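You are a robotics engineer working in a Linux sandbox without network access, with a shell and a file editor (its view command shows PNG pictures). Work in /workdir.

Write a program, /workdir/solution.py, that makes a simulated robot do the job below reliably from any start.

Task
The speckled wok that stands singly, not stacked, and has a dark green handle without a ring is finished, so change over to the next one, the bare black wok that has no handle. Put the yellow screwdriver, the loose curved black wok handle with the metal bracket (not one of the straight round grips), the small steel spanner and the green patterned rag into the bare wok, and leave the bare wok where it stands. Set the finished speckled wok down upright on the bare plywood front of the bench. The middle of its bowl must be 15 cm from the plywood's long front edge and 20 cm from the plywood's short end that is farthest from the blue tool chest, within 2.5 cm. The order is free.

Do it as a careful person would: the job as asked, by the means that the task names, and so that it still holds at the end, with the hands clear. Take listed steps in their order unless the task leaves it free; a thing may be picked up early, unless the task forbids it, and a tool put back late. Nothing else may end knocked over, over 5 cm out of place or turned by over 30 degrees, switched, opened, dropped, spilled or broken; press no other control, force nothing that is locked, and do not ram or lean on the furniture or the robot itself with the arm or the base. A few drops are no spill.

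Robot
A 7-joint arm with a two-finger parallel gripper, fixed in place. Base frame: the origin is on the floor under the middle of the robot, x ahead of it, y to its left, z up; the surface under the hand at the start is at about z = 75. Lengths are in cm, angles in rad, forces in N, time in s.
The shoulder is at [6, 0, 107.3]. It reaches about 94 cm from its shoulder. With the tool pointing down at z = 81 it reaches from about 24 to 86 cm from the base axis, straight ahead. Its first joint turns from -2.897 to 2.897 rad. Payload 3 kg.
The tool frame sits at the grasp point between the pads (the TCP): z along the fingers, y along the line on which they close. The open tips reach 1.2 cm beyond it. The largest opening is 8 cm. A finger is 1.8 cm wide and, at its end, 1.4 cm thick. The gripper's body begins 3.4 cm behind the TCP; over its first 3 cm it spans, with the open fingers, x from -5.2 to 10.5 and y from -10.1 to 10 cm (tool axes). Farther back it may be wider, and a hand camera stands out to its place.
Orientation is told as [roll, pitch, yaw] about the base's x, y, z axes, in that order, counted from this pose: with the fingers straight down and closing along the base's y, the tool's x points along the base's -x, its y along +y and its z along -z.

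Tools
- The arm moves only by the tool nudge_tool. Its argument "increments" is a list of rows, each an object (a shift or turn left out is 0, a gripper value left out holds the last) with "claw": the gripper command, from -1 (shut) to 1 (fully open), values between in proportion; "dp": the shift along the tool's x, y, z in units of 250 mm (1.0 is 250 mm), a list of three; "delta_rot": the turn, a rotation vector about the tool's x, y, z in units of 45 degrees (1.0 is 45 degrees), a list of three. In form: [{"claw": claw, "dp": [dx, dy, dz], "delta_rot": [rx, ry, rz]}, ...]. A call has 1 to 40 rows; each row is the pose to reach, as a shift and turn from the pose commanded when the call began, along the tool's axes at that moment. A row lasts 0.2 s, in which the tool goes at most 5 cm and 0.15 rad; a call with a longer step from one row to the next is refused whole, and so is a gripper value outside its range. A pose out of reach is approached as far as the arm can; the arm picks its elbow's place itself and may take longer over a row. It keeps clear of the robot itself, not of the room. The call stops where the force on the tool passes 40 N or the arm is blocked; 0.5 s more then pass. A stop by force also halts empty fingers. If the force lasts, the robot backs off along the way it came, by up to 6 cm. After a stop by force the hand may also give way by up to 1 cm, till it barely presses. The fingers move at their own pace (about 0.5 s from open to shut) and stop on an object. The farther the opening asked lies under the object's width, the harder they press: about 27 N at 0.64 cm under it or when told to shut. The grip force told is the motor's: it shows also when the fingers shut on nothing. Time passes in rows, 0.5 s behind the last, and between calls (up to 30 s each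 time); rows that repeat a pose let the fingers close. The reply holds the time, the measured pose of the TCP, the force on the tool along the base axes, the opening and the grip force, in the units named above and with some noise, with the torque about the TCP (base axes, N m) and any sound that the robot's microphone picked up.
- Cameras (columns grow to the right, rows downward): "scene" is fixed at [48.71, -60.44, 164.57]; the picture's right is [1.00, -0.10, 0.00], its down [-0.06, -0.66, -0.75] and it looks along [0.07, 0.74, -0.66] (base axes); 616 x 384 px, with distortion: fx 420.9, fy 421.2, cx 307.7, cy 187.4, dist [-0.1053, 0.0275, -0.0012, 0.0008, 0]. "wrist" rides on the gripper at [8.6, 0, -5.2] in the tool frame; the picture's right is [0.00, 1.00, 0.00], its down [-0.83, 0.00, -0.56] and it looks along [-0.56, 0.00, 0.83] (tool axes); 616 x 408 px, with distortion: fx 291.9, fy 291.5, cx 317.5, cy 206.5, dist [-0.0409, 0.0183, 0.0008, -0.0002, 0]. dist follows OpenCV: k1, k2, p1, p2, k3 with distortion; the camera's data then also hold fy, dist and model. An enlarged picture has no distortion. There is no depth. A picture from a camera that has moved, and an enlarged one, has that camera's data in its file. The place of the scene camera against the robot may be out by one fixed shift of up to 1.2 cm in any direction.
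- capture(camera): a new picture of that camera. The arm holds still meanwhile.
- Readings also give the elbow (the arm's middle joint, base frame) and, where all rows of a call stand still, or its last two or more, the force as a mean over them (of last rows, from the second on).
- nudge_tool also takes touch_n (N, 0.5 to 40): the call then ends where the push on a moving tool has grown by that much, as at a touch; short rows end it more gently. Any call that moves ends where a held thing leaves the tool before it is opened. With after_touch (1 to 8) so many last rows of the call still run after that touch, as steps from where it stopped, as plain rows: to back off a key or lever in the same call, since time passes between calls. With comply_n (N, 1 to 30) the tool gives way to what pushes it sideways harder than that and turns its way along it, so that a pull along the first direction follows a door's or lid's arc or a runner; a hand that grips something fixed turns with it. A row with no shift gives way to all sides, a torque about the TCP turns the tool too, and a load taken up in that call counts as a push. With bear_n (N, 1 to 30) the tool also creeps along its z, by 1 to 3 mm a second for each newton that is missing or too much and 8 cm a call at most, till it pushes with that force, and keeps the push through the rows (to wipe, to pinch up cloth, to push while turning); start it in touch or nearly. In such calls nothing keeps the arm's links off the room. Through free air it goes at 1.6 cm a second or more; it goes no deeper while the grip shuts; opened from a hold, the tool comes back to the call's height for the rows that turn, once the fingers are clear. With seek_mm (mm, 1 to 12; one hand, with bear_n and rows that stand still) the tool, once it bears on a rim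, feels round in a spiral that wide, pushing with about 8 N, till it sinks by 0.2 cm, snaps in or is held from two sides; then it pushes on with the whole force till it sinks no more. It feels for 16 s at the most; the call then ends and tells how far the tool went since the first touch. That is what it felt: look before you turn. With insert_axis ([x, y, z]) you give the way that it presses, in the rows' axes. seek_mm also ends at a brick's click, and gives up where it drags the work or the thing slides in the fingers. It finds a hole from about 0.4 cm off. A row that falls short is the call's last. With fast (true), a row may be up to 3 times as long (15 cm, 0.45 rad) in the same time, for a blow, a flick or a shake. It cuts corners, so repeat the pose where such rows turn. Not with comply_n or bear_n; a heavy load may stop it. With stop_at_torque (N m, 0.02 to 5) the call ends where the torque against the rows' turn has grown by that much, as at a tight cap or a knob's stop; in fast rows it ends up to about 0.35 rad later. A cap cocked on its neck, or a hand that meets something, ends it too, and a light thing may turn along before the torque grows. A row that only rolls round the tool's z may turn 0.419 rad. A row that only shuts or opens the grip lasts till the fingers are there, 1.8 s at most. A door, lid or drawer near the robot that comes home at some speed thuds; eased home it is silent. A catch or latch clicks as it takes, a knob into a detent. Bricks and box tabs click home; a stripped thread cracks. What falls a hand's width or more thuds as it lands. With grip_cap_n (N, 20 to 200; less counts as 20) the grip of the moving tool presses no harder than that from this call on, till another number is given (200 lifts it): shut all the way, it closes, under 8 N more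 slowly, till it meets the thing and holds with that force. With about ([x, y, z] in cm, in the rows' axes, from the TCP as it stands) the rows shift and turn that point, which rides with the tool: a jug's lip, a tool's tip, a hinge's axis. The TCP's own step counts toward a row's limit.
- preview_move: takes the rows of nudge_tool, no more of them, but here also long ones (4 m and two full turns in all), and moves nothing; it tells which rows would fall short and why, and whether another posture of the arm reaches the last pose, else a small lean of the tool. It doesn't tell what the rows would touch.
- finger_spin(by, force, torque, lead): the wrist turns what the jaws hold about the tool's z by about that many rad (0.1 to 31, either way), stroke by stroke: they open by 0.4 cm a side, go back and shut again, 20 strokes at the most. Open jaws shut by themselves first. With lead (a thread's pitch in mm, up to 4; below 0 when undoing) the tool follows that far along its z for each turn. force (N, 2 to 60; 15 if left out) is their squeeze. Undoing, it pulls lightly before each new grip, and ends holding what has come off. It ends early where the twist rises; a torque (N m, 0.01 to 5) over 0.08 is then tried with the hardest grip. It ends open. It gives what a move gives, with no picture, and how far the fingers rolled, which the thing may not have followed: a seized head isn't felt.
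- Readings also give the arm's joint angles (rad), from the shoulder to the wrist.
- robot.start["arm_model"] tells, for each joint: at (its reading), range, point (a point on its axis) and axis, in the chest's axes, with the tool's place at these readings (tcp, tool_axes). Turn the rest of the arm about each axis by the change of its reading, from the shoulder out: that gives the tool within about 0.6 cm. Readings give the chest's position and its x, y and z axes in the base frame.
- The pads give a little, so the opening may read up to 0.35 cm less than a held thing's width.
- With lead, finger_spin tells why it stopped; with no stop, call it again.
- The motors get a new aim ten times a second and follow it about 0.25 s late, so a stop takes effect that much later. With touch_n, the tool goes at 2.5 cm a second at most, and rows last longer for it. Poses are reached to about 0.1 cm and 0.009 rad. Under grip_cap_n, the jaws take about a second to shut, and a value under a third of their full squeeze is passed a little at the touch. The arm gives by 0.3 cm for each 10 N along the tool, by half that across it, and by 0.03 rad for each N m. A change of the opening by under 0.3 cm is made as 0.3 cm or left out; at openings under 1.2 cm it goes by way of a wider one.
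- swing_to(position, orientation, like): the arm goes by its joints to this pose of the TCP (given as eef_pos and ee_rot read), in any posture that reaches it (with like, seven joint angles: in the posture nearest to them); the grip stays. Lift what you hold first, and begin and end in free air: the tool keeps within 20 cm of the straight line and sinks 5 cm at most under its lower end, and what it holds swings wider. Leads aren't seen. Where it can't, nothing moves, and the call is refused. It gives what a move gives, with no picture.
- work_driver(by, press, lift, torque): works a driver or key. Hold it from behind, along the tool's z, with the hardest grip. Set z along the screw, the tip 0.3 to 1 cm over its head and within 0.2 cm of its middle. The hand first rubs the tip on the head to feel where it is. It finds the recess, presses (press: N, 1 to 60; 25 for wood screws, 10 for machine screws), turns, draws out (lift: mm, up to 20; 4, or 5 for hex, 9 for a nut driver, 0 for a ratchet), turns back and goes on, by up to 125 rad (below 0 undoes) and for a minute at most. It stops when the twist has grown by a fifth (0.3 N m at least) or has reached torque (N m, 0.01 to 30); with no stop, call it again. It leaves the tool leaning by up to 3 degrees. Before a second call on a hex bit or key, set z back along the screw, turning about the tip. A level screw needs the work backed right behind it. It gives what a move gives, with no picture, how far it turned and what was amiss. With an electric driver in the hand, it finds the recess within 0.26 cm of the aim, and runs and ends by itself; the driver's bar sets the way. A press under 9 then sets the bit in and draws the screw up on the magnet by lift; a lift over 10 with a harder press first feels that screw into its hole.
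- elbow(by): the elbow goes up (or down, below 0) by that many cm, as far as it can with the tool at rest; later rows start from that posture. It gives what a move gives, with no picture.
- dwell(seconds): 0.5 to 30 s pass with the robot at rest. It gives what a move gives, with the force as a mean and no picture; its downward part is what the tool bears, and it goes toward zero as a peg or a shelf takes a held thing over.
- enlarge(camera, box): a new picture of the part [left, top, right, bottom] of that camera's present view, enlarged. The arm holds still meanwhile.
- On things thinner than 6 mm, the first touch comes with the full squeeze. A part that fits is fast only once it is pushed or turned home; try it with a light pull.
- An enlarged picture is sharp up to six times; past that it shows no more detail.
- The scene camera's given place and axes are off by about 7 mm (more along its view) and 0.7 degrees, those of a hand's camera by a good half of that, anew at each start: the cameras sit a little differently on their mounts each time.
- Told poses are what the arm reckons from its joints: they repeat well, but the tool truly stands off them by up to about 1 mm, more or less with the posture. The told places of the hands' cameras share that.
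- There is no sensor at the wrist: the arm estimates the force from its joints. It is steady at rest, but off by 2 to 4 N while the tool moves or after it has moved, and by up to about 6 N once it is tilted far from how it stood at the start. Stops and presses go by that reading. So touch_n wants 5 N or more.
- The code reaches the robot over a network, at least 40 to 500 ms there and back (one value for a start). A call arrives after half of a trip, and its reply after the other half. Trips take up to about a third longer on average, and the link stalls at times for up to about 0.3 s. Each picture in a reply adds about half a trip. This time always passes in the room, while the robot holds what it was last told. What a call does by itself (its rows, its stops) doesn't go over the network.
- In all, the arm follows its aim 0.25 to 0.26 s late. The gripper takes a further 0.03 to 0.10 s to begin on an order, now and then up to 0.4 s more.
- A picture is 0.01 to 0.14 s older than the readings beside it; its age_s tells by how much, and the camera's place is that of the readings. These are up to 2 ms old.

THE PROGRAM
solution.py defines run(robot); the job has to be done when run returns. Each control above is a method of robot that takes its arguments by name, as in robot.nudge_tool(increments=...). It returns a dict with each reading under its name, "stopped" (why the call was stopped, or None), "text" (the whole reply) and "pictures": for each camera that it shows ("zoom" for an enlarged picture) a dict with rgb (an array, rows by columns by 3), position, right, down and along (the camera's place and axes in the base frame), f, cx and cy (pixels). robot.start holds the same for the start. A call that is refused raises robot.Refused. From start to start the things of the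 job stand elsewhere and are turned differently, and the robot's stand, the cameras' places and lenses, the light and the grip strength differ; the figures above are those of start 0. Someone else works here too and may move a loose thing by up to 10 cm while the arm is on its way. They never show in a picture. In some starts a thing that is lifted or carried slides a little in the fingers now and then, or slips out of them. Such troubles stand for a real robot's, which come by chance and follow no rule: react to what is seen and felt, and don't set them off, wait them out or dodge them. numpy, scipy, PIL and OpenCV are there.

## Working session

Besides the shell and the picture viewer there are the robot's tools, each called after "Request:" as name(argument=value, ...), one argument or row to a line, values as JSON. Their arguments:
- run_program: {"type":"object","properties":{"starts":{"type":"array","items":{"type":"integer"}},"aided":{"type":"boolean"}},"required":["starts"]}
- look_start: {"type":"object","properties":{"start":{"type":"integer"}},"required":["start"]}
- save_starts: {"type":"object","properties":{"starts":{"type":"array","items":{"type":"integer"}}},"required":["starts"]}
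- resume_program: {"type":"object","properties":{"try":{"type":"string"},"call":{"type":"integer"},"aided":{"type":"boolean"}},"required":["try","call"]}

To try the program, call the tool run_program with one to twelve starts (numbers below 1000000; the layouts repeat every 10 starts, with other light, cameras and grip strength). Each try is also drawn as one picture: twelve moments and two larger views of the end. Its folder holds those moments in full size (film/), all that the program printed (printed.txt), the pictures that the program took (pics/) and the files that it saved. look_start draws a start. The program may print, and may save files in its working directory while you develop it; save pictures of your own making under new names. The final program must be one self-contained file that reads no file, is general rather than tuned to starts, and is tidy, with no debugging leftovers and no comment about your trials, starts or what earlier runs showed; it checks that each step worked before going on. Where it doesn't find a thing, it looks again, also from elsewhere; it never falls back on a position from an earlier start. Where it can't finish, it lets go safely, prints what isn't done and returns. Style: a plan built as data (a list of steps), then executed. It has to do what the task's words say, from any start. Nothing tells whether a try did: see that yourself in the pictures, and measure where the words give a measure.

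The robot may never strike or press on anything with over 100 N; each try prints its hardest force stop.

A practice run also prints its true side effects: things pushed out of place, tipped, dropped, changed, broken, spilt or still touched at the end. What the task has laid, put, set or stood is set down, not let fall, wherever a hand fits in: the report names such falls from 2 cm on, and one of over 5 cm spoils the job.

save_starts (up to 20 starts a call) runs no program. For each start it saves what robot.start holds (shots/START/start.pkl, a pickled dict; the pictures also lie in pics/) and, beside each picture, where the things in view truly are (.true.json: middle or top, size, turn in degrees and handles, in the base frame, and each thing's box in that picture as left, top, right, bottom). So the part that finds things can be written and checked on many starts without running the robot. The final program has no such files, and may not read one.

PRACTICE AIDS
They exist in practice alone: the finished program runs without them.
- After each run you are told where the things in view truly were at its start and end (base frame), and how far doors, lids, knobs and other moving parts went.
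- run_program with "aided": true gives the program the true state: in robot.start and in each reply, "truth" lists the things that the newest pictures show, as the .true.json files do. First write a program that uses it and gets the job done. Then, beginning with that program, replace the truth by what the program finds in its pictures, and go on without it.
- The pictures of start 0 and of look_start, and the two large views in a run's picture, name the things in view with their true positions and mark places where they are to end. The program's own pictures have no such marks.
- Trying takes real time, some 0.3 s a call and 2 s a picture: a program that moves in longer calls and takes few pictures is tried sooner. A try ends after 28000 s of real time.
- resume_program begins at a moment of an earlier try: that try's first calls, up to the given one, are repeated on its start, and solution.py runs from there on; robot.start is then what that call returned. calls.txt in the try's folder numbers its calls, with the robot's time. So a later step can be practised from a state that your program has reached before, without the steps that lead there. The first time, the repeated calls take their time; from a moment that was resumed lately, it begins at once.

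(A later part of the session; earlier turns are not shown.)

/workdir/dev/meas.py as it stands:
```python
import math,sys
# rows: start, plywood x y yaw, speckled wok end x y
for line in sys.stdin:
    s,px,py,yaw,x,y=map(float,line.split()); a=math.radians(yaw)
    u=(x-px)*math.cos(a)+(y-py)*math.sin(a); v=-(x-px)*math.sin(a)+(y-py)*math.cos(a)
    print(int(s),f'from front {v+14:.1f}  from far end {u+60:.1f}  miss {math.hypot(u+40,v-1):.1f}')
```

```bash
cd /workdir
python3 dev/meas.py <<'E'
120332 21.6 -36.4 -135 50.7 -9.0
231444 46 -10.5 -90 47.1 29.7
342555 47 18 -45 19.6 47.6
453666 40 25.1 -45 12.2 54.5
564777 18 -40 -135 47.2 -12.7
675888 43.5 21.6 -45 15.9 50.8
786999 47 18 -45 19.2 47.4
898120 47 18 -45 19.3 47.1
909231 43.5 21.6 -45 15.3 51.1
140563 41 -20.5 -90 42.1 19.5
251674 46 -10.5 -90 47.1 29.6
362785 47 18 -45 19.4 47.2
E
sed -n '72,128p' runs/022_start909231/calls.txt | cut -c1-110; cmp solution.py final_v1.py && echo same
```

```text
120332 from front 15.2  from far end 20.0  miss 0.2
231444 from front 15.1  from far end 19.8  miss 0.2
342555 from front 15.6  from far end 19.7  miss 0.6
453666 from front 15.1  from far end 19.6  miss 0.5
564777 from front 15.3  from far end 20.0  miss 0.3
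675888 from front 15.1  from far end 19.8  miss 0.2
786999 from front 15.1  from far end 19.6  miss 0.5
898120 from front 15.0  from far end 19.8  miss 0.2
909231 from front 14.9  from far end 19.2  miss 0.8
140563 from front 15.1  from far end 20.0  miss 0.1
251674 from front 15.1  from far end 19.9  miss 0.1
362785 from front 15.1  from far end 19.8  miss 0.2
72 159.2 s capture
73 161.7 s swing_to
74 161.8 s capture
75 165.4 s swing_to
76 166.6 s nudge_tool
77 166.7 s capture
78 167.9 s nudge_tool
79 171.9 s nudge_tool
80 173.7 s nudge_tool
81 177.1 s nudge_tool
82 178.5 s nudge_tool
83 179.9 s nudge_tool
84 181.3 s nudge_tool
85 182.1 s nudge_tool
86 183.3 s nudge_tool
87 185.9 s swing_to
88 186.0 s capture
89 188.6 s swing_to
90 188.7 s capture
91 192.0 s swing_to
92 193.2 s nudge_tool
93 193.3 s capture
94 194.5 s nudge_tool
95 198.3 s nudge_tool
96 200.1 s nudge_tool
97 202.1 s nudge_tool
98 206.7 s nudge_tool
99 209.1 s nudge_tool
100 211.4 s nudge_tool
101 212.8 s nudge_tool
102 214.2 s nudge_tool
103 215.2 s nudge_tool
104 216.4 s nudge_tool
105 218.3 s swing_to
106 218.4 s capture
107 220.8 s swing_to
108 220.9 s capture
109 223.3 s swing_to
110 224.5 s nudge_tool
111 224.6 s capture
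112 225.8 s nudge_tool
113 229.7 s nudge_tool
114 231.5 s nudge_tool
115 233.4 s nudge_tool
116 234.9 s nudge_tool
117 236.2 s nudge_tool
118 237.7 s nudge_tool
119 238.4 s nudge_tool
120 239.6 s nudge_tool
121 241.6 s swing_to
122 241.7 s capture
123 244.2 s swing_to
124 244.3 s capture
125 261.2 s swing_to
126 261.3 s capture
127 265.1 s swing_to
128 265.2 s capture
same
```

View /workdir/runs/022_start909231/film.png

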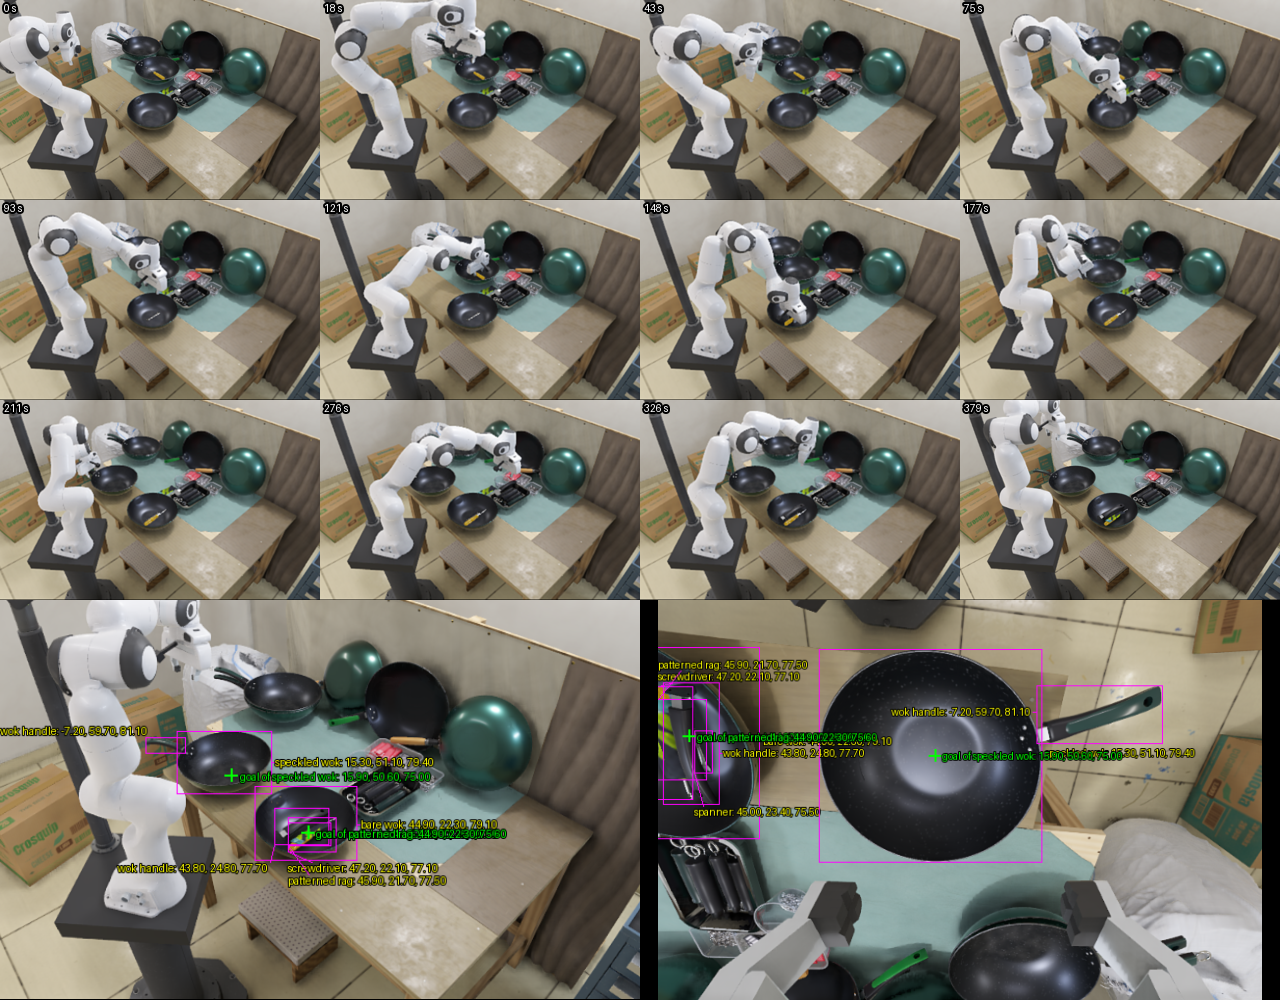

